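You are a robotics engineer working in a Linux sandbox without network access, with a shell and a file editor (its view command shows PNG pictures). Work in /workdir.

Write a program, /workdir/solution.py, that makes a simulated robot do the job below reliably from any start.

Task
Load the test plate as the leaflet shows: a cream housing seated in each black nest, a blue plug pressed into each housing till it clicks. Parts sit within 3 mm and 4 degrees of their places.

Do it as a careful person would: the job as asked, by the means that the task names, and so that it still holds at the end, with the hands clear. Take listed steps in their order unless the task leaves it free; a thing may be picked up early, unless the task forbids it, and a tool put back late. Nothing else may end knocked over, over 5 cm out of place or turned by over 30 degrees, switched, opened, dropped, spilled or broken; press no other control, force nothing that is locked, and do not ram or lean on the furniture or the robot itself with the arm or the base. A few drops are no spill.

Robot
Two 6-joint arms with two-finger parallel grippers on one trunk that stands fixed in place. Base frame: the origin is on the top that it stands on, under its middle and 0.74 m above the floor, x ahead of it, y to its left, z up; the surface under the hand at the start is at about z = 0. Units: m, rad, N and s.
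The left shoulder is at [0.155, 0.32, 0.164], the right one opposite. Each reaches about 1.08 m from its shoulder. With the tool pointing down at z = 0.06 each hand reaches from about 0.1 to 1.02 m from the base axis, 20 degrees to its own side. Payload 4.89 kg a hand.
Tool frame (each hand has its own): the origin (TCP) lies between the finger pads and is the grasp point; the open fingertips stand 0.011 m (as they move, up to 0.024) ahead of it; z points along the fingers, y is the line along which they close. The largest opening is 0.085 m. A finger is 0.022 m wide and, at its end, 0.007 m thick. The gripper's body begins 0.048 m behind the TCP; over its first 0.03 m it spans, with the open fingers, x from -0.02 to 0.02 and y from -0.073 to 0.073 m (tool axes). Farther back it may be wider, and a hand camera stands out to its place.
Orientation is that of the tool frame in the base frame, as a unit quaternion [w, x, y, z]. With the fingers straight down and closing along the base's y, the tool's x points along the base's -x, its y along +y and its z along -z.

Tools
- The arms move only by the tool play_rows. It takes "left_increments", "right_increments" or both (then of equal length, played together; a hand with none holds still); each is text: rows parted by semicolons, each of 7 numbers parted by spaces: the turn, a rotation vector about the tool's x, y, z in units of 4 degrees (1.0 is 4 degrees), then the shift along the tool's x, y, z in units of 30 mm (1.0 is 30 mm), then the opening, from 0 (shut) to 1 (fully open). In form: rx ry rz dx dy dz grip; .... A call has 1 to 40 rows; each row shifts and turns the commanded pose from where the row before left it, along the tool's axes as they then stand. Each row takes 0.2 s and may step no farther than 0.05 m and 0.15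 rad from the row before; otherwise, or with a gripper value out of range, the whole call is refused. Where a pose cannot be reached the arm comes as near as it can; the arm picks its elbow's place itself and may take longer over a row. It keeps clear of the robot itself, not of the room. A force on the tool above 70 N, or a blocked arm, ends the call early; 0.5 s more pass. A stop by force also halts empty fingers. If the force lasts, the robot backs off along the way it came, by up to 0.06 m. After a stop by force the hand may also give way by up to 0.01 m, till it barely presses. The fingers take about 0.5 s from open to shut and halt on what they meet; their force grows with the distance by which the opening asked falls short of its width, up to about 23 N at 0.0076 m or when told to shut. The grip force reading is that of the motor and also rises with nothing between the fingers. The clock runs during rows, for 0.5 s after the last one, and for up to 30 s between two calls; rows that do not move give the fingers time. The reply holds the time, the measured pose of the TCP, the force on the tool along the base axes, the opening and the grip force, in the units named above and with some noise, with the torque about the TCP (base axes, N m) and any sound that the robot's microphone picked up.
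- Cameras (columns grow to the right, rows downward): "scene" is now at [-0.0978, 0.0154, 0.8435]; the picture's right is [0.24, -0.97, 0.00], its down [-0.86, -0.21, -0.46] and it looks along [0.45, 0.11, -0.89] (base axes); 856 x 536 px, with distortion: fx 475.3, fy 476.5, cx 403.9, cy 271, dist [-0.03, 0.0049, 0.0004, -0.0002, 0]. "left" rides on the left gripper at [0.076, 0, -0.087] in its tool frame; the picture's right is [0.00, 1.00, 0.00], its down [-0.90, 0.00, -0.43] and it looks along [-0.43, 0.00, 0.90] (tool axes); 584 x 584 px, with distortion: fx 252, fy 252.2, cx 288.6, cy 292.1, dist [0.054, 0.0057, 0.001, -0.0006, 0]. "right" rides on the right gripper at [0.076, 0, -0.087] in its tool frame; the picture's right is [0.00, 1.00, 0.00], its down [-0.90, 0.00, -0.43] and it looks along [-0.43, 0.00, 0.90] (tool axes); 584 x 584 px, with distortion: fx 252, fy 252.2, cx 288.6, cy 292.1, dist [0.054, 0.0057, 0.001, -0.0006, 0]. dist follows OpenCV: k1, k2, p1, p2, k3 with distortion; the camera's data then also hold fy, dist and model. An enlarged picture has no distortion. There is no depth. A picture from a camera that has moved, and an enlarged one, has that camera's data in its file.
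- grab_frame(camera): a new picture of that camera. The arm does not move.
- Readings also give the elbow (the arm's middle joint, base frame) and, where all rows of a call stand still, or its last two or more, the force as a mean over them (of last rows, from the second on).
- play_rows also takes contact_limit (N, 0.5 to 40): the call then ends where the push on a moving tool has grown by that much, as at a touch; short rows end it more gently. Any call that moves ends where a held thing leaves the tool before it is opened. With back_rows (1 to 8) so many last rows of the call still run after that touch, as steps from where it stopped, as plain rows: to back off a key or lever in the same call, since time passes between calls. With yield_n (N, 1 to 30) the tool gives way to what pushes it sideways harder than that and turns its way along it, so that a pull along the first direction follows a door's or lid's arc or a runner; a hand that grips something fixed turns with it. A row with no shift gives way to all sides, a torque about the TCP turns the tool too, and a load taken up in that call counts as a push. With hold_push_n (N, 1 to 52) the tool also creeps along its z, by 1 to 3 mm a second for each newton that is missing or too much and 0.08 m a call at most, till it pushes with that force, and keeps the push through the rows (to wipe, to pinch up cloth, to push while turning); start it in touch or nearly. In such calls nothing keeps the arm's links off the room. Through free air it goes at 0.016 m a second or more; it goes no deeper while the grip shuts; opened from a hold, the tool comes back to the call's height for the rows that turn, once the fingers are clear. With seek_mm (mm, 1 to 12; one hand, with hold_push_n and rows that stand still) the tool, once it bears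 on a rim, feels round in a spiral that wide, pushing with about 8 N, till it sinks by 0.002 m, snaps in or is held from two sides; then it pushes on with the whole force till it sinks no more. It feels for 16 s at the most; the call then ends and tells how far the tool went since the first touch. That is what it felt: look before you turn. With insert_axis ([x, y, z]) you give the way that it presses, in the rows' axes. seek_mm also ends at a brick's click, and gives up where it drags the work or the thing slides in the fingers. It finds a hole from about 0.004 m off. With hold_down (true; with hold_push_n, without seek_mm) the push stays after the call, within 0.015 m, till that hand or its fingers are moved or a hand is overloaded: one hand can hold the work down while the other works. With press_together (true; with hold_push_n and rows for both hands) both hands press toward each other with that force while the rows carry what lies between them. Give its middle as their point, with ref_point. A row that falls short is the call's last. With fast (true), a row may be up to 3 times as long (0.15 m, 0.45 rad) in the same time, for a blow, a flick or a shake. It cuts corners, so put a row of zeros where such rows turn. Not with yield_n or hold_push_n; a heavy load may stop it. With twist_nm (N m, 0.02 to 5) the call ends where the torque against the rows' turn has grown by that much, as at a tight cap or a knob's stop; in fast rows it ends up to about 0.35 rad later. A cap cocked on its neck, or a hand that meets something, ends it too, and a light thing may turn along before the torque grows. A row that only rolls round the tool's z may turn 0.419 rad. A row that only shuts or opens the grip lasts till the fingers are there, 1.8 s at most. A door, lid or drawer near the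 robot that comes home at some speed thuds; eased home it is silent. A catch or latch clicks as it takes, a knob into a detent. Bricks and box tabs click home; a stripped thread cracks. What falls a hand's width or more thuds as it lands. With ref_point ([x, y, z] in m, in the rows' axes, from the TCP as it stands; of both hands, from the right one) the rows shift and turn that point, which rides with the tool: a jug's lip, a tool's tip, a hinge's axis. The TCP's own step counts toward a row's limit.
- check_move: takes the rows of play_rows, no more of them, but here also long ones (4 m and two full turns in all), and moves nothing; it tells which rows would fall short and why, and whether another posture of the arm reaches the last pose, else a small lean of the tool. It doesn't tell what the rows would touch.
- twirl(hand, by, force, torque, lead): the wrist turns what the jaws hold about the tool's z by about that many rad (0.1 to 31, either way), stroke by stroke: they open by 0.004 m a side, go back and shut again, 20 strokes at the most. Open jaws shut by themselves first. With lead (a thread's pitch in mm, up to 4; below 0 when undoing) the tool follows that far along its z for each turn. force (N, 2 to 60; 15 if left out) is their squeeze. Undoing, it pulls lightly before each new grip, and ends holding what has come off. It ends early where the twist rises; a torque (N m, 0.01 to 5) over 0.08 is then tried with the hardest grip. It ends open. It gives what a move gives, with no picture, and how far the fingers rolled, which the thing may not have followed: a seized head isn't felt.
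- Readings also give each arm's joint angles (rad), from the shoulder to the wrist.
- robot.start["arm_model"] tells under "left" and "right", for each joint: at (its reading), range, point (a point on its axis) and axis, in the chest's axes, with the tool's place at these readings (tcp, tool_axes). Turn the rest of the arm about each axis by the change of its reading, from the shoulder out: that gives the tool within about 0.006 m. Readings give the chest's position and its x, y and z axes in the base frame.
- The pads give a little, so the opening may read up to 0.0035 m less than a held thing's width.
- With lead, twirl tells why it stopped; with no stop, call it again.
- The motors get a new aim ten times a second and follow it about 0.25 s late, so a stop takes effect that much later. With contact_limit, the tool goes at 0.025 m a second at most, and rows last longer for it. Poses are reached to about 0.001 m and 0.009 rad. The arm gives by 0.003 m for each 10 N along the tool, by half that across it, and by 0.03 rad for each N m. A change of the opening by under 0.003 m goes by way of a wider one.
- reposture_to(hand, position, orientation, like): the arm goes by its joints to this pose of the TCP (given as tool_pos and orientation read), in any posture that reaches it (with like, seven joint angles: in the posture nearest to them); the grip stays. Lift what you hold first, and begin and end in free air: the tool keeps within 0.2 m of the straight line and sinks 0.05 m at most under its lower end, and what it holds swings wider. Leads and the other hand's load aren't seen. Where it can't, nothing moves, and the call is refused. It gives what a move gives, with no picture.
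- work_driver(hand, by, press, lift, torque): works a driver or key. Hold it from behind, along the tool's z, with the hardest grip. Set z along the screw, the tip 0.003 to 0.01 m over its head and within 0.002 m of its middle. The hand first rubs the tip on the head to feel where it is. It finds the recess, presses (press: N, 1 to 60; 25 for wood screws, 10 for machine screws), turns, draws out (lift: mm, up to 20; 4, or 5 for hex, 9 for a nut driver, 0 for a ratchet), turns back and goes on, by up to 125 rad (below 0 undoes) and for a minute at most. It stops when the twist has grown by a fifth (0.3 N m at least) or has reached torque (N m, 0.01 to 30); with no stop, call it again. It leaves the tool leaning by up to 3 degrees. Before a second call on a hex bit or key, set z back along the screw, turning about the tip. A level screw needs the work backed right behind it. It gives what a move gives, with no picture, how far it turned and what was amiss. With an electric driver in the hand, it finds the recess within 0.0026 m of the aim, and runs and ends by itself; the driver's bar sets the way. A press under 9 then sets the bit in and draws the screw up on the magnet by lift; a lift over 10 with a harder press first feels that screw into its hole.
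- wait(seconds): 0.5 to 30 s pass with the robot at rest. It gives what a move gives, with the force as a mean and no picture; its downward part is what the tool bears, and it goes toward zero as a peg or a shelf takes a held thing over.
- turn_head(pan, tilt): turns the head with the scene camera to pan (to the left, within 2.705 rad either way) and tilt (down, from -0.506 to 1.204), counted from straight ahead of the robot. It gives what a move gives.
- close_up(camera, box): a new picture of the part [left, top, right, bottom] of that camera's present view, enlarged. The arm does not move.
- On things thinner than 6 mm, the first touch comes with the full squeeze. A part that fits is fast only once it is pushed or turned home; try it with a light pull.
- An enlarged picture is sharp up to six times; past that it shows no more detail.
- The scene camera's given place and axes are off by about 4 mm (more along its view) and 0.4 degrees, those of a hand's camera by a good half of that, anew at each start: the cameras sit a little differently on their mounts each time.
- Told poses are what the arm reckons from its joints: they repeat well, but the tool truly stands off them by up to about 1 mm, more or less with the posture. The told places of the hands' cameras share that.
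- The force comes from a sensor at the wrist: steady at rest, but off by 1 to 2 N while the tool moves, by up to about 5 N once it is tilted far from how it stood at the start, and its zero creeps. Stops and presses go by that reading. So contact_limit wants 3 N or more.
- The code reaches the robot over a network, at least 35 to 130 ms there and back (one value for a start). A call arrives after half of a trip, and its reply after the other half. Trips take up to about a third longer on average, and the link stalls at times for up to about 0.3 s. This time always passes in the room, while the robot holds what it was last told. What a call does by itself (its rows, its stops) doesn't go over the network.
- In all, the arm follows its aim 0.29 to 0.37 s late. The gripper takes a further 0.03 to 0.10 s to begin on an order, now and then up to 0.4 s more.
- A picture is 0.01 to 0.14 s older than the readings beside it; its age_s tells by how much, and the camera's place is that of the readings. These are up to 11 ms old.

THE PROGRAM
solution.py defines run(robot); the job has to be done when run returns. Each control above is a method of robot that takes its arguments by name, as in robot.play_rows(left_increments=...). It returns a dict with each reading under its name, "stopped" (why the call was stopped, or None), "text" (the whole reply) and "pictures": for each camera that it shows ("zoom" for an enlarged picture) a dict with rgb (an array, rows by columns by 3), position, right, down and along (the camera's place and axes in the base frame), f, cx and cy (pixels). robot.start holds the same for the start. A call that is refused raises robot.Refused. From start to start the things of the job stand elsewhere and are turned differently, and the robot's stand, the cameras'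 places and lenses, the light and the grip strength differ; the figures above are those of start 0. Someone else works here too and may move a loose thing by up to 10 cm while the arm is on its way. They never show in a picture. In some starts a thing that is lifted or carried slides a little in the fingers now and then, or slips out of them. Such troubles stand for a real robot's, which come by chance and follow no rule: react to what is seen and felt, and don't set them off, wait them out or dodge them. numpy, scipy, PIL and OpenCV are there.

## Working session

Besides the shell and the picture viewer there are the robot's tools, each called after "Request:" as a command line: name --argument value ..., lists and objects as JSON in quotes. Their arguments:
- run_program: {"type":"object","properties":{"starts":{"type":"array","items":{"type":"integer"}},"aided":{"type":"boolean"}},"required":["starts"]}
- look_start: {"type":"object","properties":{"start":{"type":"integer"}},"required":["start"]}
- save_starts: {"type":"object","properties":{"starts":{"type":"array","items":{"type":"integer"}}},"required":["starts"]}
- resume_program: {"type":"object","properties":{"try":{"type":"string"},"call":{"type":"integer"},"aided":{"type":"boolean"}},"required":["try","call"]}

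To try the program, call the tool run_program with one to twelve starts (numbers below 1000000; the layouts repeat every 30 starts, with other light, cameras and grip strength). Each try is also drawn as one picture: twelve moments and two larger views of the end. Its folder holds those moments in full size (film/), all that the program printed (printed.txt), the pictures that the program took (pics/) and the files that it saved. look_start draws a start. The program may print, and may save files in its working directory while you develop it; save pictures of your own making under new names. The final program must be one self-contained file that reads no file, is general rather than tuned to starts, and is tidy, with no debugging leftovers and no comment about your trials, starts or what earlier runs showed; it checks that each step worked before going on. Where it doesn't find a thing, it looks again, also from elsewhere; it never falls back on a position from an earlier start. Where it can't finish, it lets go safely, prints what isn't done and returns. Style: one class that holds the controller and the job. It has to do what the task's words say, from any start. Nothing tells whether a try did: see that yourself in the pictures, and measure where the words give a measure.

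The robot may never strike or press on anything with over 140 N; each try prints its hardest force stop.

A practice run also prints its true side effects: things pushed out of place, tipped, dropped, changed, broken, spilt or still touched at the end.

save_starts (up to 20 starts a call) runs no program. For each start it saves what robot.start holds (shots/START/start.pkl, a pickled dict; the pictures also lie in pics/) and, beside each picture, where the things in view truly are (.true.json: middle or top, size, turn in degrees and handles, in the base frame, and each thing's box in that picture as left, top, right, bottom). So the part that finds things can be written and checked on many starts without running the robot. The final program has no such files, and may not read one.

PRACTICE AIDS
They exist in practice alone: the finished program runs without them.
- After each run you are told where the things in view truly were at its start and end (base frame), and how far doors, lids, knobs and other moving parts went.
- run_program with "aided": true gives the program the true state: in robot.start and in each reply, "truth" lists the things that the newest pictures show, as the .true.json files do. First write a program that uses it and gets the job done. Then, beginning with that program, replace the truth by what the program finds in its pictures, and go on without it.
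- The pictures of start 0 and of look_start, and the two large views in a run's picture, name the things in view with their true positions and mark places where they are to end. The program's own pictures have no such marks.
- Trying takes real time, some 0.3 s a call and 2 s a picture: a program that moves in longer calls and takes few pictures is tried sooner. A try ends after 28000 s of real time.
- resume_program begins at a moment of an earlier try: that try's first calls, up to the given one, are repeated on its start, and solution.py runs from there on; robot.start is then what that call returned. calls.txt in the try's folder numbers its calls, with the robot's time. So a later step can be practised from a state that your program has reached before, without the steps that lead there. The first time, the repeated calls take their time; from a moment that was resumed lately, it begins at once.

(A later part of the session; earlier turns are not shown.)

```bash
cd /workdir/dev; ls -la; cat p1_pose.py p2_shape.py
```

```text
total 26636
drwxr-xr-x 2 agent agent    4096 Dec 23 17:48 .
drwxr-xr-x 7 agent agent    4096 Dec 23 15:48 ..
-rw-r--r-- 1 agent agent     176 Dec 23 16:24 E24.npy
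-rw-r--r-- 1 agent agent 1761189 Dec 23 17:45 a.png
-rw-r--r-- 1 agent agent  953206 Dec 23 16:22 b.png
-rw-r--r-- 1 agent agent    1215 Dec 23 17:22 c1.py
-rw-r--r-- 1 agent agent   33479 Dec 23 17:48 core.py
-rw-r--r-- 1 agent agent    1306 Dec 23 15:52 e1.py
-rw-r--r-- 1 agent agent     962 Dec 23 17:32 e10.py
-rw-r--r-- 1 agent agent     768 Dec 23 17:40 e11.py
-rw-r--r-- 1 agent agent    1392 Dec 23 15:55 e2.py
-rw-r--r-- 1 agent agent    1291 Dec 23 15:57 e3.py
-rw-r--r-- 1 agent agent    1289 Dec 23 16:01 e4.py
-rw-r--r-- 1 agent agent    1801 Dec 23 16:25 e5.py
-rw-r--r-- 1 agent agent    2202 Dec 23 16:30 e6.py
-rw-r--r-- 1 agent agent    1283 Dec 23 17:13 e7.py
-rw-r--r-- 1 agent agent     703 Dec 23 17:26 e8.py
-rw-r--r-- 1 agent agent    1003 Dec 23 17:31 e9.py
-rw-r--r-- 1 agent agent  715065 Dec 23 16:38 fit_g.png
-rw-r--r-- 1 agent agent 1208332 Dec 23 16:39 fit_h.png
-rw-r--r-- 1 agent agent 1401934 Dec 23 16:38 fit_p.png
-rw-r--r-- 1 agent agent    2037 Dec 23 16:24 g1.py
-rw-r--r-- 1 agent agent     635 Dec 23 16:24 g2.py
-rw-r--r-- 1 agent agent    1110 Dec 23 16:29 g3.py
-rw-r--r-- 1 agent agent    2517 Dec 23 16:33 g4.py
-rw-r--r-- 1 agent agent     865 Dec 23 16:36 g5.py
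-rw-r--r-- 1 agent agent    4667 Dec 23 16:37 g6.py
-rw-r--r-- 1 agent agent    1334 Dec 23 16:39 h.log
-rw-r--r-- 1 agent agent     635 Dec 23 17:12 lay.py
-rw-r--r-- 1 agent agent    5047 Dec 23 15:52 lib0.py
-rw-r--r-- 1 agent agent 4257667 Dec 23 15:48 m0.png
-rw-r--r-- 1 agent agent 3818819 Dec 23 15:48 m1.png
-rw-r--r-- 1 agent agent 4252247 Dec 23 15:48 m2.png
-rw-r--r-- 1 agent agent 4326251 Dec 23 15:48 m3.png
-rw-r--r-- 1 agent agent 4288998 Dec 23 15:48 m4.png
-rw-r--r-- 1 agent agent      78 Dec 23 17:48 mk.sh
-rw-r--r-- 1 agent agent     892 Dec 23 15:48 mont.py
-rw-r--r-- 1 agent agent   12465 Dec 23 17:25 old_geom.py
-rw-r--r-- 1 agent agent   12465 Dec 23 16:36 p1_geom.py
-rw-r--r-- 1 agent agent    1869 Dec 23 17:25 p1_pose.py
-rw-r--r-- 1 agent agent    5459 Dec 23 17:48 p2_shape.py
-rw-r--r-- 1 agent agent   10265 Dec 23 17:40 p3_arm.py
-rw-r--r-- 1 agent agent    4605 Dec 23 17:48 p4_see.py
-rw-r--r-- 1 agent agent   10713 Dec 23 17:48 p5_fit.py
-rw-r--r-- 1 agent agent     568 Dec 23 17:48 p6_kind.py
-rw-r--r-- 1 agent agent    2690 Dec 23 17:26 p8_base.py
-rw-r--r-- 1 agent agent    1574 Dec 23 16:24 rect.py
-rw-r--r-- 1 agent agent     796 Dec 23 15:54 sheet.py
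-rw-r--r-- 1 agent agent     583 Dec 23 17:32 v1.py
-rw-r--r-- 1 agent agent     941 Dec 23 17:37 v2.py
-rw-r--r-- 1 agent agent    2584 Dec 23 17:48 v3.py
-rw-r--r-- 1 agent agent    1823 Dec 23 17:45 v4.py
-rw-r--r-- 1 agent agent     993 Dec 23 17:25 vt.py
"""Loads the test plate: a housing into each nest, then a plug into each housing."""
import itertools
from types import SimpleNamespace as Record

import cv2
import numpy as np
from scipy import ndimage
from scipy.sparse.csgraph import dijkstra
from scipy.spatial import ConvexHull
from scipy.spatial.transform import Rotation

MM = 0.001
DEGREE = np.pi / 180
AHEAD, LEFT, UP = np.eye(3)


# ---------------------------------------------------------------- poses

def length(v):
    return np.linalg.norm(v, axis=-1)


def unit(v):
    return np.asarray(v, float) / np.maximum(length(v), 1e-12)[..., None]


def wrap(angle):
    return (angle + np.pi) % (2 * np.pi) - np.pi


def pose(rotation, position):
    T = np.tile(np.eye(4), np.shape(position)[:-1] + (1, 1))
    T[..., :3, :3], T[..., :3, 3] = rotation, position
    return T


def shift(x=0.0, y=0.0, z=0.0):
    return pose(np.eye(3), (x, y, z))


def turn(x=0.0, y=0.0, z=0.0):
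    return pose(cv2.Rodrigues(np.array([x, y, z], float))[0], (0, 0, 0))


def inverse(T):
    return np.linalg.inv(T)


def place(T, points):
    return np.asarray(points, float) @ T[:3, :3].T + T[:3, 3]


def rotation_of(T):
    return Rotation.from_matrix(T[..., :3, :3]).as_rotvec()


def heading(T):
    return np.arctan2(T[1, 0], T[0, 0])


def angle_between(a, b):
    return np.arccos(np.clip((a * b).sum(-1), -1, 1))


def apart(A, B):
    """Distance and angle between two poses."""
    return length((A - B)[..., :3, 3]), length(rotation_of(inverse(A) @ B))


def straight(A, B, step):
    """Poses on the straight way from A (left out) to B."""
    distance, angle = apart(A, B)
    count = int(max(distance / step, angle / (3 * step))) + 1
    about = rotation_of(inverse(A) @ B)
    return [pose((A @ turn(*about * s))[:3, :3], A[:3, 3] + s * (B - A)[:3, 3])
            for s in np.arange(1, count + 1) / count]


# ---------------------------------------------------------------- shapes (drawn in mm)

def block(x, y, z):
    return list(itertools.product(x, y, z))


def rounded(x, y, radius, heights):
    """Upright prism on a rectangle with round corners."""
    corners = [(x[1] - radius, y[1] - radius), (x[0] + radius, y[1] - radius),
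               (x[0] + radius, y[0] + radius), (x[1] - radius, y[0] + radius)]
    return [(cx + radius * np.cos(a), cy + radius * np.sin(a), z)
            for k, (cx, cy) in enumerate(corners)
            for a in (k + np.arange(4) / 3) * np.pi / 2 for z in heights]


def turned(axis, centre, *sections):
    """Round body along an axis; each section is (place on the axis, radius)."""
    return [np.insert(np.add(centre, radius * np.array([np.cos(a), np.sin(a)])), axis, along)
            for along, radius in sections for a in np.arange(24) * np.pi / 12]


def shape(solids, soft=(), circles=(), spacing=2.5):
    """Model made of convex solids, with points along every edge that a picture may show.

    Edges of soft solids show in outline only. Circles are marks on a face:
    (axis, side that faces out, centre, place on the axis, radius).
    An edge row holds point, direction, both face normals and whether it is sharp.
    """
    rows, planes, corners = [], [], []
    for number, points in enumerate([*solids, *soft]):
        points = np.array(points, float)
        hull = ConvexHull(points)
        corners.append(points[hull.vertices] * MM)
        planes.append(np.unique(hull.equations.round(5), axis=0) * (1, 1, 1, MM))
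        for face, neighbours in enumerate(hull.neighbors):
            for opposite, other in enumerate(neighbours):
                first, second = hull.equations[[face, other], :3]
                if other < face or first @ second > 0.9995:
                    continue
                a, b = points[np.delete(hull.simplices[face], opposite)]
                count = max(1, round(length(b - a) / spacing))
                sharp = number < len(solids) and first @ second < 0.75
                rows += [[*(a + (b - a) * (k + 0.5) / count) * MM, *unit(b - a), *first, *second, sharp]
                         for k in range(count)]
    for axis, side, centre, along, radius in circles:
        normal = np.eye(3)[axis] * side
        for a in np.linspace(0, 2 * np.pi, max(10, int(9 * radius / spacing)), endpoint=False):
            spoke = np.insert([np.cos(a), np.sin(a)], axis, 0)
            point = np.insert(np.array(centre, float), axis, along) + radius * spoke
            rows.append([*point * MM, *np.cross(normal, spoke), *normal, *normal, True])
    points = np.vstack(corners)
    return Record(edges=np.array(rows), planes=planes, corners=corners, points=points,
                  middle=(points.min(0) + points.max(0)) / 2, size=np.ptp(points, axis=0),
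                  boxes=np.array([(part.min(0), part.max(0)) for part in corners]))


# Housing: origin under the middle of its foot, x toward the connector, the tube at -x.
HOUSING = shape(
    solids=[
        [(x, y, z) for x, z in ((45.2, 0), (9.8, 0), (0, 4), (-11, 14), (45.2, 14)) for y in (-23.5, 23.5)],
        block((-22, 45.5), (-22.6, 22.6), (33, 66.3)),
        block((-22, 11.7), (-23.8, 23.8), (62.7, 66.5)),
        block((47, 73.5), (-18, 18), (11, 66.8)),
        block((47, 72.5), (-12.8, 12.8), (66.8, 92.3)),
        block((-57.5, -22), (-22.8, 22.8), (65, 66.8)),
        turned(0, (0, 70.3), (-73.5, 19.2), (-68.7, 19.2)),
        turned(2, (-4.9, 0), (66, 14.5), (80.6, 14.5)),
    ],
    soft=[
        rounded((-70.5, 46), (-25.3, 25.3), 7, (19.8, 32.8)) + rounded((-70.5, 46), (-23.5, 23.5), 5, (14.3,)),
        rounded((-22, 46), (-26, 26), 4, (32, 45.3)),
        turned(0, (0, 70.3), (-68.7, 18), (-32.4, 17.5), (-17.5, 11)),
        rounded((11.3, 45.2), (-15, 15), 4, (66, 83)) + rounded((12.8, 45.2), (-13, 13), 3, (85.5,)),
        turned(1, (45.3, 97.1), (7.5, 7.3), (11.2, 7.3)) + block((38, 52.6), (7.5, 11.2), (85,)),
    ],
    circles=[(2, 1, (-4.9, 0), 80.6, 11.5), (0, -1, (0, 70.3), -73.5, 15.2)])

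# Plug: origin under the middle of its spigot.
PLUG = shape(
    solids=[turned(2, (0, 0), (7.5, 14.5), (10, 14.5))],
    soft=[turned(2, (0, 0), (0, 9.7), (2, 11.2), (7.5, 11.2)),
          turned(2, (0, 0), (10, 9), (25, 9), (26, 7.9))],
    circles=[(2, 1, (0, 0), 26, 7.9)], spacing=1.5)

# Plate: origin on the bench under the middle nest's screws, x toward the uprights.
NEST_Y = (110, 0, -110)
PLATE = shape(
    solids=[rounded((-126.5, 0), (-174, 174), 46, (0, 12)) + block((72,), (-174, 174), (0, 12))]
    + [np.add(solid, (0, y, 0)) for y in NEST_Y for solid in (
        rounded((-68.5, 54.5), (-33.6, 33.6), 3, (12, 30)),
        block((32.5, 54.5), (11, 33.6), (30, 43.3)),
        block((32.5, 54.5), (-33.6, -11), (30, 43.3)),
        block((54.8, 62), (-33.6, 33.6), (12, 133.3)))],
    circles=[mark for y in NEST_Y for mark in (
        (2, 1, (0, y - 12), 30.3, 3.1), (2, 1, (0, y + 12), 30.3, 3.1), (0, -1, (y, 101.5), 54.5, 17.3))],
    spacing=4)
NEST_TOPS = shape([block((-68.5, 54.5), (y - 33.6, y + 33.6), (28, 30)) for y in NEST_Y], spacing=50)

# Leaflet: origin under the middle of its lower edge, from which it leans back along x.
BOARD = shape([[(x + thick, y, z) for x, z in ((0, 0), (150, 264)) for y in (-210, 210) for thick in (0, 2)]],
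              spacing=10)
BOARD_FOOT = shape([block((0, 100), (-210, 210), (0, 1))], spacing=50)
```

```bash
cd /workdir/dev; cat p3_arm.py
```

```text
# ---------------------------------------------------------------- arms

SIDE = {"left": -1, "right": 1}
OTHER = {"left": "right", "right": "left"}
JOINT_LOW = np.array([-2.9, -1.6, 0.25, -1.1, 0.4, -3.02])
JOINT_HIGH = np.array([2.9, 1.9, 2.83, 4.7, 2.74, 3.02])
UPPER_ARM, FOREARM, OFFSET, WRIST, HAND = 0.425, 0.392, 0.134, 0.1, 0.242
# Limbs: base, shoulder, upper arm, elbow, forearm and the three parts of the wrist.
LIMB_RADII = np.array([0.06, 0.06, 0.05, 0.055, 0.04, 0.04, 0.04, 0.04])
LIMB_BALLS = np.array([(limb, s) for limb, count in enumerate((0, 5, 8, 3, 9, 4, 4, 3))
                       for s in np.linspace(0, 1, count)])
LIMB_PADDING = 0.018
WIDEST = 0.085
DOWN = turn(y=np.pi)
CAMERA = shift(0.076, 0, -0.087) @ turn(y=-25.5 * DEGREE) @ turn(z=np.pi / 2)


def shoulder_of(hand):
    return np.array([0.06, -0.42 * SIDE[hand], 0.164])


def forward(hand, joints):
    """Tool poses and the ends of the limbs for a table of joint angles."""
    side, shoulder = SIDE[hand], shoulder_of(hand)
    q = np.atleast_2d(joints).T[..., None]
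    out = AHEAD * np.cos(q[0]) + LEFT * np.sin(side * q[0])
    aside = side * np.cross(UP, out)
    upper, fore, raised = (out * np.sin(a) + UP * np.cos(a) for a in (q[1], q[1] + q[2], q[1] + q[2] - q[3]))
    link = side * np.cross(aside, raised)
    elbow = shoulder + UPPER_ARM * upper
    cuff = elbow + FOREARM * fore + 0.007 * aside
    knee = cuff + (OFFSET - 0.007) * aside
    wrist = knee + WRIST * link
    z = aside * np.cos(q[4]) - raised * np.sin(q[4])
    x = -link * np.cos(q[5]) - np.cross(z, link) * np.sin(side * q[5])
    limbs = np.stack(np.broadcast_arrays(
        shoulder - 0.164 * UP, shoulder + 0.02 * UP,
        shoulder + 0.038 * aside, shoulder + 0.158 * aside,
        shoulder + 0.138 * aside, shoulder + 0.138 * aside + 0.4 * upper,
        elbow + 0.027 * aside, elbow + 0.147 * aside,
        elbow + 0.007 * aside, cuff,
        cuff - 0.02 * aside, cuff + 0.12 * aside,
        knee - 0.01 * link, knee + 0.11 * link,
        wrist - 0.02 * z, wrist + 0.06 * z), 1)
    return pose(np.stack([x, np.cross(z, x), z], -1), wrist + HAND * z), limbs.reshape(-1, 8, 2, 3)


def solve(hand, tools):
    """Joint angles (elbow up) for a table of tool poses; NaN where a pose is too far or too near."""
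    side = SIDE[hand]
    x, _, z, tcp = np.reshape(tools, (-1, 4, 4))[:, :3].transpose(2, 0, 1)
    wrist = tcp - HAND * z - shoulder_of(hand)
    with np.errstate(invalid="ignore", divide="ignore"):
        swing = side * np.arctan2(wrist[:, 1], wrist[:, 0]) - np.arcsin(OFFSET / length(wrist[:, :2]))
        out = AHEAD * np.cos(swing)[:, None] + LEFT * np.sin(side * swing)[:, None]
        aside = side * np.cross(UP, out)
        link = side * unit(np.cross(z, aside))
        knee = wrist - WRIST * link
        reach, height = (knee * out).sum(1), knee[:, 2]
        bend = np.arccos((reach ** 2 + height ** 2 - UPPER_ARM ** 2 - FOREARM ** 2) / (2 * UPPER_ARM * FOREARM))
    lift = np.arctan2(reach, height) - np.arctan2(FOREARM * np.sin(bend), UPPER_ARM + FOREARM * np.cos(bend))
    pitch = np.arctan2(-link[:, 2], (link * out).sum(1))
    roll = side * np.arctan2(-(x * np.cross(z, link)).sum(1), -(x * link).sum(1))
    return np.stack([wrap(swing), lift, bend, wrap(lift + bend - pitch - 1.8) + 1.8,
                     angle_between(aside, z), roll], 1)


def hanging(hand, swing, reach, height, roll=0.0):
    """Joint angles with the tool straight down, so far out from the shoulder and so high."""
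    side = SIDE[hand]
    tool = (shift(*shoulder_of(hand)[:2]) @ turn(z=side * swing)
            @ shift(reach, side * OFFSET, height) @ turn(z=roll) @ DOWN)
    return solve(hand, tool)[0]


def fingertip(opening):
    """How far the fingertips stand ahead of the TCP; they swing forward as they close."""
    return np.sqrt(0.0575 ** 2 - (opening / 2 - 0.0057) ** 2) - 0.033


def gripper_balls(opening):
    """Balls (x, y, z, radius) that fill the gripper and its camera, in the tool frame."""
    half, tip = opening / MM / 2, fingertip(opening) / MM
    knuckle, crank = np.array([half + 24, tip - 48]), np.array([54 + 0.28 * half, -76 + 0.2 * half])
    finger = [(x, half + 3.6, tip - 3.6, 3.8) for x in (-7.5, 0, 7.5)]
    finger += [(x, half + 5.8, tip - back, 6) for x in (-5.5, 5.5) for back in (11, 20, 29)]
    finger += [(x, half + 14, tip - 38, 8) for x in (-6, 6)]
    finger += [(x, *knuckle + s * (crank - knuckle), 8.5) for x in (-6, 6) for s in np.linspace(0, 1, 4)]
    finger += [(x, half * s + 8, (tip - 37) * s - 60 * (1 - s), 7.5) for x in (-12, 12) for s in (0.5, 0.85)]
    body = [(0, y, -68, 21) for y in (-26, 0, 26)] + [(0, 0, z, 40) for z in (-108, -135, -165)]
    body += [(81, 0, -98, 22), (58, 0, -115, 18)] + [(-44, y, z, 19) for y in (-8, 8) for z in (-94, -110)]
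    return np.vstack([finger, np.multiply(finger, (1, -1, 1, 1)), body]) * MM


def rod(a, b, radius):
    """Obstacle: a round bar from a to b."""
    way = unit(np.subtract(b, a))
    across = unit(np.cross(way, (0.36, 0.48, 0.8)))
    return Record(pose=pose(np.c_[way, across, np.cross(way, across)], a), radius=radius,
                  boxes=np.array([[(0, 0, 0), (length(np.subtract(b, a)), 0, 0)]]))


def solid(boxes, where=np.eye(4)):
    """Obstacle: boxes (low corner, high corner) in a frame."""
    return Record(pose=where, radius=0.0, boxes=np.array(boxes, float))


TRUNK = [rod((0, 0, 0), (0, 0, 0.09), 0.052), rod((-0.035, 0, 0.17), (-0.11, 0, 0.86), 0.04),
         rod((-0.11, 0, 0.8), (-0.11, 0, 0.9), 0.09), solid([[(-0.09, -0.032, 0.1), (0.068, 0.032, 0.18)]])]
ROOMY = 0.03


def room_gaps(centres, radii, obstacles):
    """Gap between each ball and the nearest obstacle, up to ROOMY."""
    flat, sizes = centres.reshape(-1, 3), np.broadcast_to(radii, centres.shape[:-1]).ravel()
    gaps = np.full(len(flat), ROOMY)
    for obstacle in obstacles:
        local = (flat - obstacle.pose[:3, 3]) @ obstacle.pose[:3, :3]
        low, high = obstacle.boxes[:, 0], obstacle.boxes[:, 1]
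        outside = np.maximum(low.min(0) - local, local - high.max(0))
        near = np.flatnonzero((outside < (sizes + obstacle.radius + ROOMY)[:, None]).all(1))
        outside = np.maximum(low - local[near, None], local[near, None] - high)
        distance = length(np.maximum(outside, 0)) + np.minimum(outside.max(2), 0)
        gaps[near] = np.minimum(gaps[near], distance.min(1) - sizes[near] - obstacle.radius)
    return gaps.reshape(centres.shape[:-1])


def limb_gaps(centres, radii, limbs, which):
    """Least gap between the balls and some limbs of the same arm, for each posture."""
    start, way = limbs[:, which, 0], limbs[:, which, 1] - limbs[:, which, 0]
    offset = centres[:, :, None] - start[:, None]
    along = np.clip(np.einsum("nbkc,nkc->nbk", offset, way) / (way * way).sum(-1)[:, None], 0, 1)
    distance = length(offset - along[..., None] * way[:, None])
    return (distance - LIMB_RADII[which] - radii[:, None]).min((1, 2))


def clearance(hand, joints, balls, obstacles):
    """Least gap to the room and to the arm itself for each posture; -1 where it can't be taken."""
    joints = np.atleast_2d(joints)
    gaps = np.full(len(joints), -1.0)
    valid = np.flatnonzero(((joints > JOINT_LOW) & (joints < JOINT_HIGH)).all(1))
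    limb, share = LIMB_BALLS[:, 0].astype(int), LIMB_BALLS[:, 1:]
    for first in range(0, len(valid), 200):
        rows = valid[first:first + 200]
        tools, limbs = forward(hand, joints[rows])
        held = balls[:, :3] @ tools[:, :3, :3].transpose(0, 2, 1) + tools[:, None, :3, 3]
        arm = limbs[:, limb, 0] * (1 - share) + limbs[:, limb, 1] * share
        gaps[rows] = np.min([
            room_gaps(held, balls[:, 3], obstacles).min(1),
            room_gaps(arm, LIMB_RADII[limb] + LIMB_PADDING, obstacles).min(1),
            limb_gaps(held, balls[:, 3], limbs, [0, 1, 2, 4]) - 0.025,
            limb_gaps(arm[:, limb > 4], LIMB_RADII[limb[limb > 4]], limbs, [0, 1, 2]) - 0.036,
            length(limbs[:, 7, 0, :2] - shoulder_of(hand)[:2]) - OFFSET - 0.01], 0)
    return gaps


def sweep(start, end, step):
    """Joint angles on the straight way from start (left out) to end."""
    return np.linspace(start, end, int(np.abs(end - start).max() / step) + 2)[1:]


def route(hand, start, goal, gaps_of, height_cost, random):
    """Cheapest free way between two postures, as a list of postures, or None.

    Way points are drawn round the direct way; a leg is tested only when the best way uses it.
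    """
    ends = np.array([start, goal])
    wanted = 0.012
    allowed = np.minimum(gaps_of(ends) - 1.5 * MM, wanted)
    tools = forward(hand, ends)[0]
    rises = [shift(z=z) @ tool for tool in tools for z in (0.02, 0.04, 0.07, 0.1, 0.13, 0.17, 0.22, 0.3)]
    for count, scatter in ((0, 0), (150, 0.07), (400, 0.15)):
        drawn = forward(hand, start + random.random((count, 1)) * (goal - start)
                        + random.normal(0, 2 * scatter, (count, 6)) * (0, 0, 0, 0, 0, 1))[0]
        drawn[:, :2, 3] += random.normal(0, scatter, (count, 2))
        drawn[:, 2, 3] += random.random(count) ** 2 * 0.3
        nodes = solve(hand, [*rises, *drawn] if count else rises[:0])
        nodes = np.vstack([ends, nodes[gaps_of(nodes) >= wanted]])
        spots = forward(hand, nodes)[0][:, :3, 3]
        costs = length(spots[:, None] - spots) + 0.1 * length(nodes[:, None] - nodes) + 0.03
        costs *= 1 + height_cost * (spots[:, None, 2] + spots[:, 2]) / 2
        needs = np.r_[allowed, np.full(len(nodes) - 2, wanted)]
        free = set()
        for _ in range(500):
            total, before = dijkstra(costs, indices=1, return_predecessors=True)
            if np.isinf(total[0]):
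                break
            way = [0]
            while way[-1] != 1:
                way.append(before[way[-1]])
            for a, b in zip(way, way[1:]):
                if (a, b) not in free:
                    postures = sweep(nodes[a], nodes[b], 0.025)
                    if (gaps_of(postures) < np.linspace(needs[a], needs[b], len(postures))).any():
                        costs[a, b] = costs[b, a] = 0
                        break
                    free.add((a, b))
            else:
                return nodes[way]
    return None
```

```bash
cd /workdir/dev; cat p4_see.py p5_fit.py p6_kind.py
```

```text
# ---------------------------------------------------------------- pictures

MAT = np.array([-0.2, -0.1, 4.9])


def hues(rgb):
    """Red and blue against green, and brightness, each as a logarithm."""
    tones = np.log(cv2.GaussianBlur(rgb.astype(np.float32), (0, 0), 0.7) + 8)
    return np.dstack([tones[..., 0] - tones[..., 1], tones[..., 2] - tones[..., 1], tones[..., 1]])


def mat_colour(rgb):
    """The green mat's hue and brightness in a picture; None if it shows too little mat."""
    pixels = hues(rgb).reshape(-1, 3)
    mat = ((pixels > (-0.35, -0.25, 4.3)) & (pixels < (-0.09, 0.04, 5.45))).all(1)
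    return np.median(pixels[mat], axis=0) if mat.mean() > 0.04 else None


def ramp(values, zero, one):
    return np.clip((values - zero) / (one - zero), 0, 1).astype(np.float32)


def make_view(picture, mat):
    """A picture with its camera and its colour maps; clear is 1 where nothing is in the way."""
    rgb = picture["rgb"]
    red, blue, light = np.moveaxis(hues(rgb) - np.float32([*(mat[:2] - MAT[:2]), 0]), 2, 0)
    lit, grey = ramp(light, 3.2, 3.8), ramp(np.hypot(red, blue), 0.16, 0.09)
    yellow = -blue / np.interp(light, (4.2, 5.2, 5.42, 5.52), (0.27, 0.2, 0.15, 0.08))
    cream = ramp(yellow, 0.3, 0.7) * ramp(blue, -0.52, -0.4) * ramp(np.abs(red - 0.04), 0.17, 0.1) * lit
    colours = {"cream": np.where(rgb.min(2) > 240, np.float32(0.6), cream),
               "blue": ramp(blue, 0.18, 0.36) * ramp(red, -0.05, -0.18),
               "mat": ramp(red, -0.07, -0.14) * ramp(blue, 0.12, 0.03) * lit,
               "black": ramp(light - mat[2], 0.15, -0.15) * grey,
               "white": ramp(light - mat[2], -0.1, 0.2) * grey}
    clear = np.zeros(light.shape, np.float32)
    clear[3:-3, 3:-3] = 1
    axes = Rotation.from_matrix(np.c_[picture["right"], picture["down"], picture["along"]]).as_matrix()
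    return Record(eye=np.array(picture["position"]), axes=axes, dist=picture.get("dist"),
                  focal=np.array([picture["f"], picture.get("fy", picture["f"])]),
                  centre=np.array([picture["cx"], picture["cy"]]), colours=colours, clear=clear,
                  tones=np.log(cv2.GaussianBlur(rgb.astype(np.float32), (0, 0), 0.8) + 30))


def project(view, points):
    """Pixels of points (base frame) and their depths."""
    local = (points - view.eye) @ view.axes
    depth = np.maximum(local[..., 2:], 1e-3)
    flat = np.clip(local[..., :2] / depth, -3, 3)
    if view.dist is not None:
        k1, k2, p1, p2, _ = view.dist
        x, y = flat[..., :1], flat[..., 1:]
        r2 = np.minimum(x * x + y * y, 4)
        flat = flat * (1 + k1 * r2 + k2 * r2 * r2) + np.concatenate(
            [2 * p1 * x * y + p2 * (r2 + 2 * x * x), p1 * (r2 + 2 * y * y) + 2 * p2 * x * y], -1)
    return flat * view.focal + view.centre, depth[..., 0]


def sample(image, pixels):
    """Picture values at a table of pixels; zero outside the picture."""
    return cv2.remap(image, np.clip(pixels, -9, 9999).astype(np.float32), None, cv2.INTER_LINEAR)


def fill(image, pixels, value):
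    cv2.fillConvexPoly(image, cv2.convexHull(np.int32(pixels * 8)), value, cv2.LINE_8, 3)


def masked(view, solids):
    """The view without what some convex solids (tables of points) cover."""
    view = Record(**{**vars(view), "clear": view.clear.copy()})
    for points in solids:
        pixels, depth = project(view, points)
        if (depth > 0.01).sum() > 2:
            fill(view.clear, pixels[depth > 0.01], 0)
    return view


def solids_of(model, T):
    return [place(T, points) for points in model.corners]


def robot_solids(hand, tool, opening):
    """The arm and its gripper as convex solids that hide things in a picture."""
    ball = unit([p for p in block(*[(-1, 0, 1)] * 3) if any(p)])
    half, tip = opening / MM / 2, fingertip(opening) / MM
    pad = block((-12.5, 12.5), (half - 0.7, half + 9), (tip + 1.2, tip - 38))
    link = block((-20, 20), (half, half + 33), (tip - 43, tip - 54))
    parts = [pad + block((-12.5, 12.5), (half + 13,), (tip - 4, tip - 38)),
             link + block((-14, 14), (half, half + 14), (tip - 26,)),
             link + block((-22, 22), (4, 76), (-62, -90))]
    parts = [np.multiply(part, (1, side, 1)) for part in parts for side in (1, -1)]
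    parts.append(block((-22, 22), (-40, 40), (-47, -80)) + turned(2, (0, 0), (-72, 39), (-95, 40)))
    limbs = forward(hand, solve(hand, tool))[1][0]
    return [place(tool, np.multiply(part, MM)) for part in parts] + [
        (np.linspace(a, b, 4)[:, None] + 1.25 * radius * ball).reshape(-1, 3)
        for (a, b), radius in zip(limbs, LIMB_RADII)]


# ---------------------------------------------------------------- finding things

def level_grid(low, high, cell, height):
    """Points of a level grid: rows along y, columns along x."""
    x, y = np.meshgrid(np.arange(low[0], high[0], cell), np.arange(low[1], high[1], cell))
    return np.dstack([x, y, np.full(x.shape, height)])


def colour_on(grid, view, colour):
    """The colour that a view shows at grid points (0 where hidden), and where it shows them."""
    pixels, depth = project(view, grid)
    clear = sample(view.clear, pixels) * (depth > 0.02)
    return sample(view.colours[colour], pixels) * clear, clear


def search(model, starts, views, colour, reach):
    """Slides the model's outline from each start pose over the views, level and up to reach.

    Gives for each start the best match (1 if perfect) and the pose that has it.
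    """
    middles = np.array([place(T, model.middle) for T in starts])
    centre, size = middles.mean(0), length(model.size)
    cell, rim = min(size / 60, 5 * MM), 11
    half = int(0.7 * size / cell) + rim // 2
    span = cell * (half + np.ceil(np.divide(reach, cell)) * np.ones(2))
    grid = level_grid(centre[:2] - span, centre[:2] + span + cell / 2, cell, centre[2])
    scores, seen = np.zeros((len(starts), *(np.array(grid.shape[:2]) - 2 * half)), np.float32), 0.0
    for view in views:
        shown, clear = colour_on(grid, view, colour)
        if clear.mean() < 0.1:
            continue
        seen += 1
        for score, T in zip(scores, starts):
            inside = np.zeros((2 * half + 1,) * 2, np.float32)
            for points in solids_of(model, T):
                cast = view.eye + (points - view.eye) * (view.eye[2] - centre[2]) / (view.eye[2] - points[:, 2:])
                fill(inside, (cast - centre)[:, :2] / cell + half, 1)
            ring = cv2.dilate(inside, np.ones((rim, rim))) - inside
            template = inside / max(inside.sum(), 1) - ring / max(ring.sum(), 1)
            score += cv2.matchTemplate(shown - clear / 2, template, cv2.TM_CCORR)
    found = []
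    for score, T in zip(scores, starts):
        row, column = np.unravel_index(score.argmax(), score.shape)
        found.append((score.max() / max(seen, 1), shift(*grid[row + half, column + half] - centre) @ T))
    return found


def hidden(model, points, eye):
    """Which points lie behind the model, as seen from the eye (all in the model's frame)."""
    result = np.zeros(len(points), bool)
    for planes in model.planes:
        near = points @ planes[:, :3].T + planes[:, 3] + 0.25 * MM
        far = eye @ planes[:, :3].T + planes[:, 3] + 0.25 * MM
        with np.errstate(divide="ignore", invalid="ignore"):
            crossing = near / (near - far)
        enter = np.where(near > far, crossing, 0).max(1, initial=0)
        leave = np.where(near < far, crossing, 1).min(1, initial=1)
        result |= enter < leave
    return result


def visible_edges(model, T, view, outline_only):
    """Edge points that the view shows, each with the way across its edge (base frame)."""
    points, along, first, second, sharp = np.split(model.edges, (3, 6, 9, 12), axis=1)
    eye = place(inverse(T), view.eye)
    facing = [(normal * (eye - points)).sum(1) > 0 for normal in (first, second)]
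    keep = np.flatnonzero((facing[0] != facing[1]) | (facing[0] & (sharp[:, 0] > outline_only)))
    across = np.cross(along[keep], unit(eye - points[keep]))
    pixels, _ = project(view, place(T, points[keep]))
    usable = (sample(view.clear, pixels[None])[0] > 0.99) & (length(across) > 0.25)
    points, normals, across = points[keep[usable]], (first + second)[keep[usable]], unit(across[usable])
    across *= np.where((across * normals).sum(1) < 0, -1, 1)[:, None]
    seen = ~hidden(model, points, eye)
    if outline_only:
        seen[seen] = ~hidden(model, (points + 1.5 * MM * across)[seen], eye)
    return place(T, points[seen]), across[seen] @ T[:3, :3].T


def find_edges(model, T, view, reach, colour):
    """Searches across each visible edge of the model for the edge in the picture.

    With a colour, only the outline counts, where that colour ends. Gives the points, the ways
    across, how far off the picture's edges lie, how clear they are (0 to 1) and the pixel size.
    """
    points, across = visible_edges(model, T, view, colour is not None)
    if len(points) < 6:
        return points[:0], across[:0], *np.zeros((3, 0))
    pixel = project(view, points)[1] / view.focal[0]
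    step = max(0.7 * np.median(pixel), reach / 16)
    count = int(reach / step) + 4
    offsets = np.arange(-count, count + 1) * step
    pixels, _ = project(view, points[:, None] + offsets[:, None] * across[:, None])
    if colour:
        slope = ndimage.gaussian_filter1d(sample(view.colours[colour], pixels), 1.2, axis=1, order=1)
        strength = np.maximum(-slope, 0) / 0.12
    else:
        strength = length(ndimage.gaussian_filter1d(sample(view.tones, pixels), 1.0, axis=1, order=1)) / 0.035
    before, here, after = strength[:, :-2], strength[:, 1:-1], strength[:, 2:]
    clarity = here ** 2 / (1 + here ** 2) * ((here > before) & (here >= after))
    best = np.argmax(clarity * np.exp(-(offsets[1:-1] / max(reach, 2 * step)) ** 2), axis=1)
    before, here, after, clarity = (a[np.arange(len(best)), best] for a in (before, here, after, clarity))
    between = 0.5 * (before - after) / np.minimum(before - 2 * here + after, -1e-6)
    return points, across, offsets[1:-1][best] + step * np.clip(between, -1, 1), clarity, pixel


def fit(model, start, views, spread, reaches, colour=None, frame=np.eye(4)):
    """Moves the model from its start pose onto the edges in the views, once for each reach (mm).

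    spread is the doubt about the start (three turns, three shifts, on the frame's axes). With a
    colour, the long reaches go by its outline. Gives the pose and the share of edges that agree.
    """
    T, agreement, axes = start, 0.0, frame[:3, :3]
    for reach in np.multiply(reaches, MM):
        points, across, offsets, clarity, pixel = map(np.concatenate, zip(
            *(find_edges(model, T, view, reach, colour if reach > 4 * MM else None) for view in views)))
        if len(points) < 12:
            return T, 0.0
        middle = place(T, model.middle)
        effect = np.hstack([np.cross(points - middle, across) @ axes, across @ axes])
        moved = np.r_[rotation_of(T @ inverse(start)) @ axes, (middle - place(start, model.middle)) @ axes]
        stiffness = (max(reach, 2 * MM, 2 * np.median(pixel)) / np.asarray(spread)) ** 2
        change = np.zeros(6)
        for share in (1, 0.5, 0.33, 0.25, 0.25):
            error = (offsets - effect @ change) / np.maximum(reach * share, pixel / 2)
            weight = clarity / (1 + error ** 2) ** 2
            change = np.linalg.solve(effect.T * weight @ effect + np.diag(stiffness),
                                     effect.T * weight @ offsets - stiffness * moved)
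        T = shift(*middle + axes @ change[3:]) @ turn(*axes @ change[:3]) @ shift(*-middle) @ T
        error = (offsets - effect @ change) / np.maximum(max(reach / 2, 0.6 * MM), 0.7 * pixel)
        agreement = np.mean(np.minimum(2 * clarity, 1) * np.exp(-error ** 2))
    return T, agreement


WIDE = (12, 8, 5, 4, 3, 2, 2, 1.5, 1.2)
FINE = (4, 3, 2, 2, 1.5, 1.2, 1.2)


def shown_share(model, T, view):
    """How much of the model lies in the clear part of the view."""
    pixels, depth = project(view, place(T, model.points))
    return np.mean(sample(view.clear, pixels[None])[0] * (depth > 0.02))


def best_views(model, T, views, count):
    """The views that show the model largest and most completely."""
    worth = [shown_share(model, T, view) ** 3 * np.sqrt(view.focal[0]) / length(view.eye - T[:3, 3]) for view in views]
    return [views[k] for k in np.argsort(worth)[::-1][:count]]


def resting(model, T):
    """The pose T, moved so that the model stands on the bench with its middle over the origin."""
    return shift(*-place(T, model.middle)[:2], -place(T, model.points)[:, 2].min()) @ T


def identify(kind, spot, views, reach):
    """The pose in which a thing of this kind lies near a spot, and how well it explains the views."""
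    model = kind.model
    starts = [shift(*spot[:2]) @ turn(z=yaw) @ rest for rest, yaws in kind.rests
              for yaw in np.arange(yaws) * 2 * np.pi / yaws]
    views = best_views(model, starts[0], views, 3)
    found = sorted(search(model, starts, views, kind.colour, reach), key=lambda pair: -pair[0])
    tried, results = [], [(0.0, starts[0])]
    for match, start in found:
        if match < max(0.15, 0.6 * found[0][0]) or len(tried) == 8:
            break
        if all(apart(start, other)[1] > 0.6 for other in tried):
            tried.append(start)
            T, agreement = fit(model, start, best_views(model, start, views, 1),
                               (0.15, 0.15, 0.2, 0.02, 0.02, 0.008), WIDE, kind.colour)
            results.append((agreement * search(model, [T], views, kind.colour, 2 * MM)[0][0], T))
    worth, T = max(results, key=lambda pair: pair[0])
    return T, worth


CELL = 4 * MM
BENCH = level_grid((-0.24, -0.5), (0.84, 1.12), CELL, 0.0)


def likely_spots(kind, views, allowed):
    """Allowed places where the views agree on a patch of the kind's colour, the likeliest first."""
    shown, clear = np.sum([colour_on(BENCH + UP * kind.core, view, kind.colour) for view in views], 0)
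    share = shown / (clear + 0.3)
    width = kind.model.size.min() / CELL
    score = ndimage.gaussian_filter(share, 0.25 * width) - ndimage.gaussian_filter(share, 2 * width)
    peaks = (score == ndimage.maximum_filter(score, int(1.5 * width))) & (score > 0.15) & allowed
    return BENCH[peaks][np.argsort(-score[peaks])]


def find_plate(views):
    """The plate's pose and how well it fits, by its three black nests."""
    starts = [shift(0.35, 0.3) @ turn(z=yaw) for yaw in np.arange(-40, 41, 4) * DEGREE]
    match, start = max(search(NEST_TOPS, starts, views, "black", (0.3, 0.6)), key=lambda pair: pair[0])
    T, agreement = fit(PLATE, start, best_views(PLATE, start, views, 2),
                       (0.002, 0.002, 0.1, 0.02, 0.02, 0.001), (10, 8, 6, 4, 3, 3))
    return T, agreement * (match > 0.15)


def find_leaflet(views, plate):
    """The pose of the leaflet behind the plate and how well it fits."""
    starts = [shift(*plate[:2, 3] + (0.17, 0)) @ turn(z=yaw) for yaw in np.arange(-24, 25, 3) * DEGREE]
    match, start = max(search(BOARD_FOOT, starts, views, "white", (0.11, 0.25)), key=lambda pair: pair[0])
    return fit(BOARD, start, best_views(BOARD, start, views, 3),
               (0.002, 0.002, 0.1, 0.02, 0.03, 0.001), (30, 20, 12, 8, 5, 4), "white")


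# ---------------------------------------------------------------- the two kinds of part

QUARTER = np.pi / 2
HOUSINGS = Record(
    name="housing", model=HOUSING, colour="cream", core=0.035,
    rests=[(resting(HOUSING, T), 24) for T in (
        turn(), turn(y=QUARTER), turn(x=QUARTER), turn(x=-QUARTER), turn(y=-QUARTER), turn(x=np.pi))])
PLUGS = Record(
    name="plug", model=PLUG, colour="blue", core=0.012,
    rests=[(resting(PLUG, T), yaws) for T, yaws in (
        (turn(), 1), (turn(y=110 * DEGREE), 16), (turn(y=55 * DEGREE), 16), (turn(y=np.pi), 1))])
```

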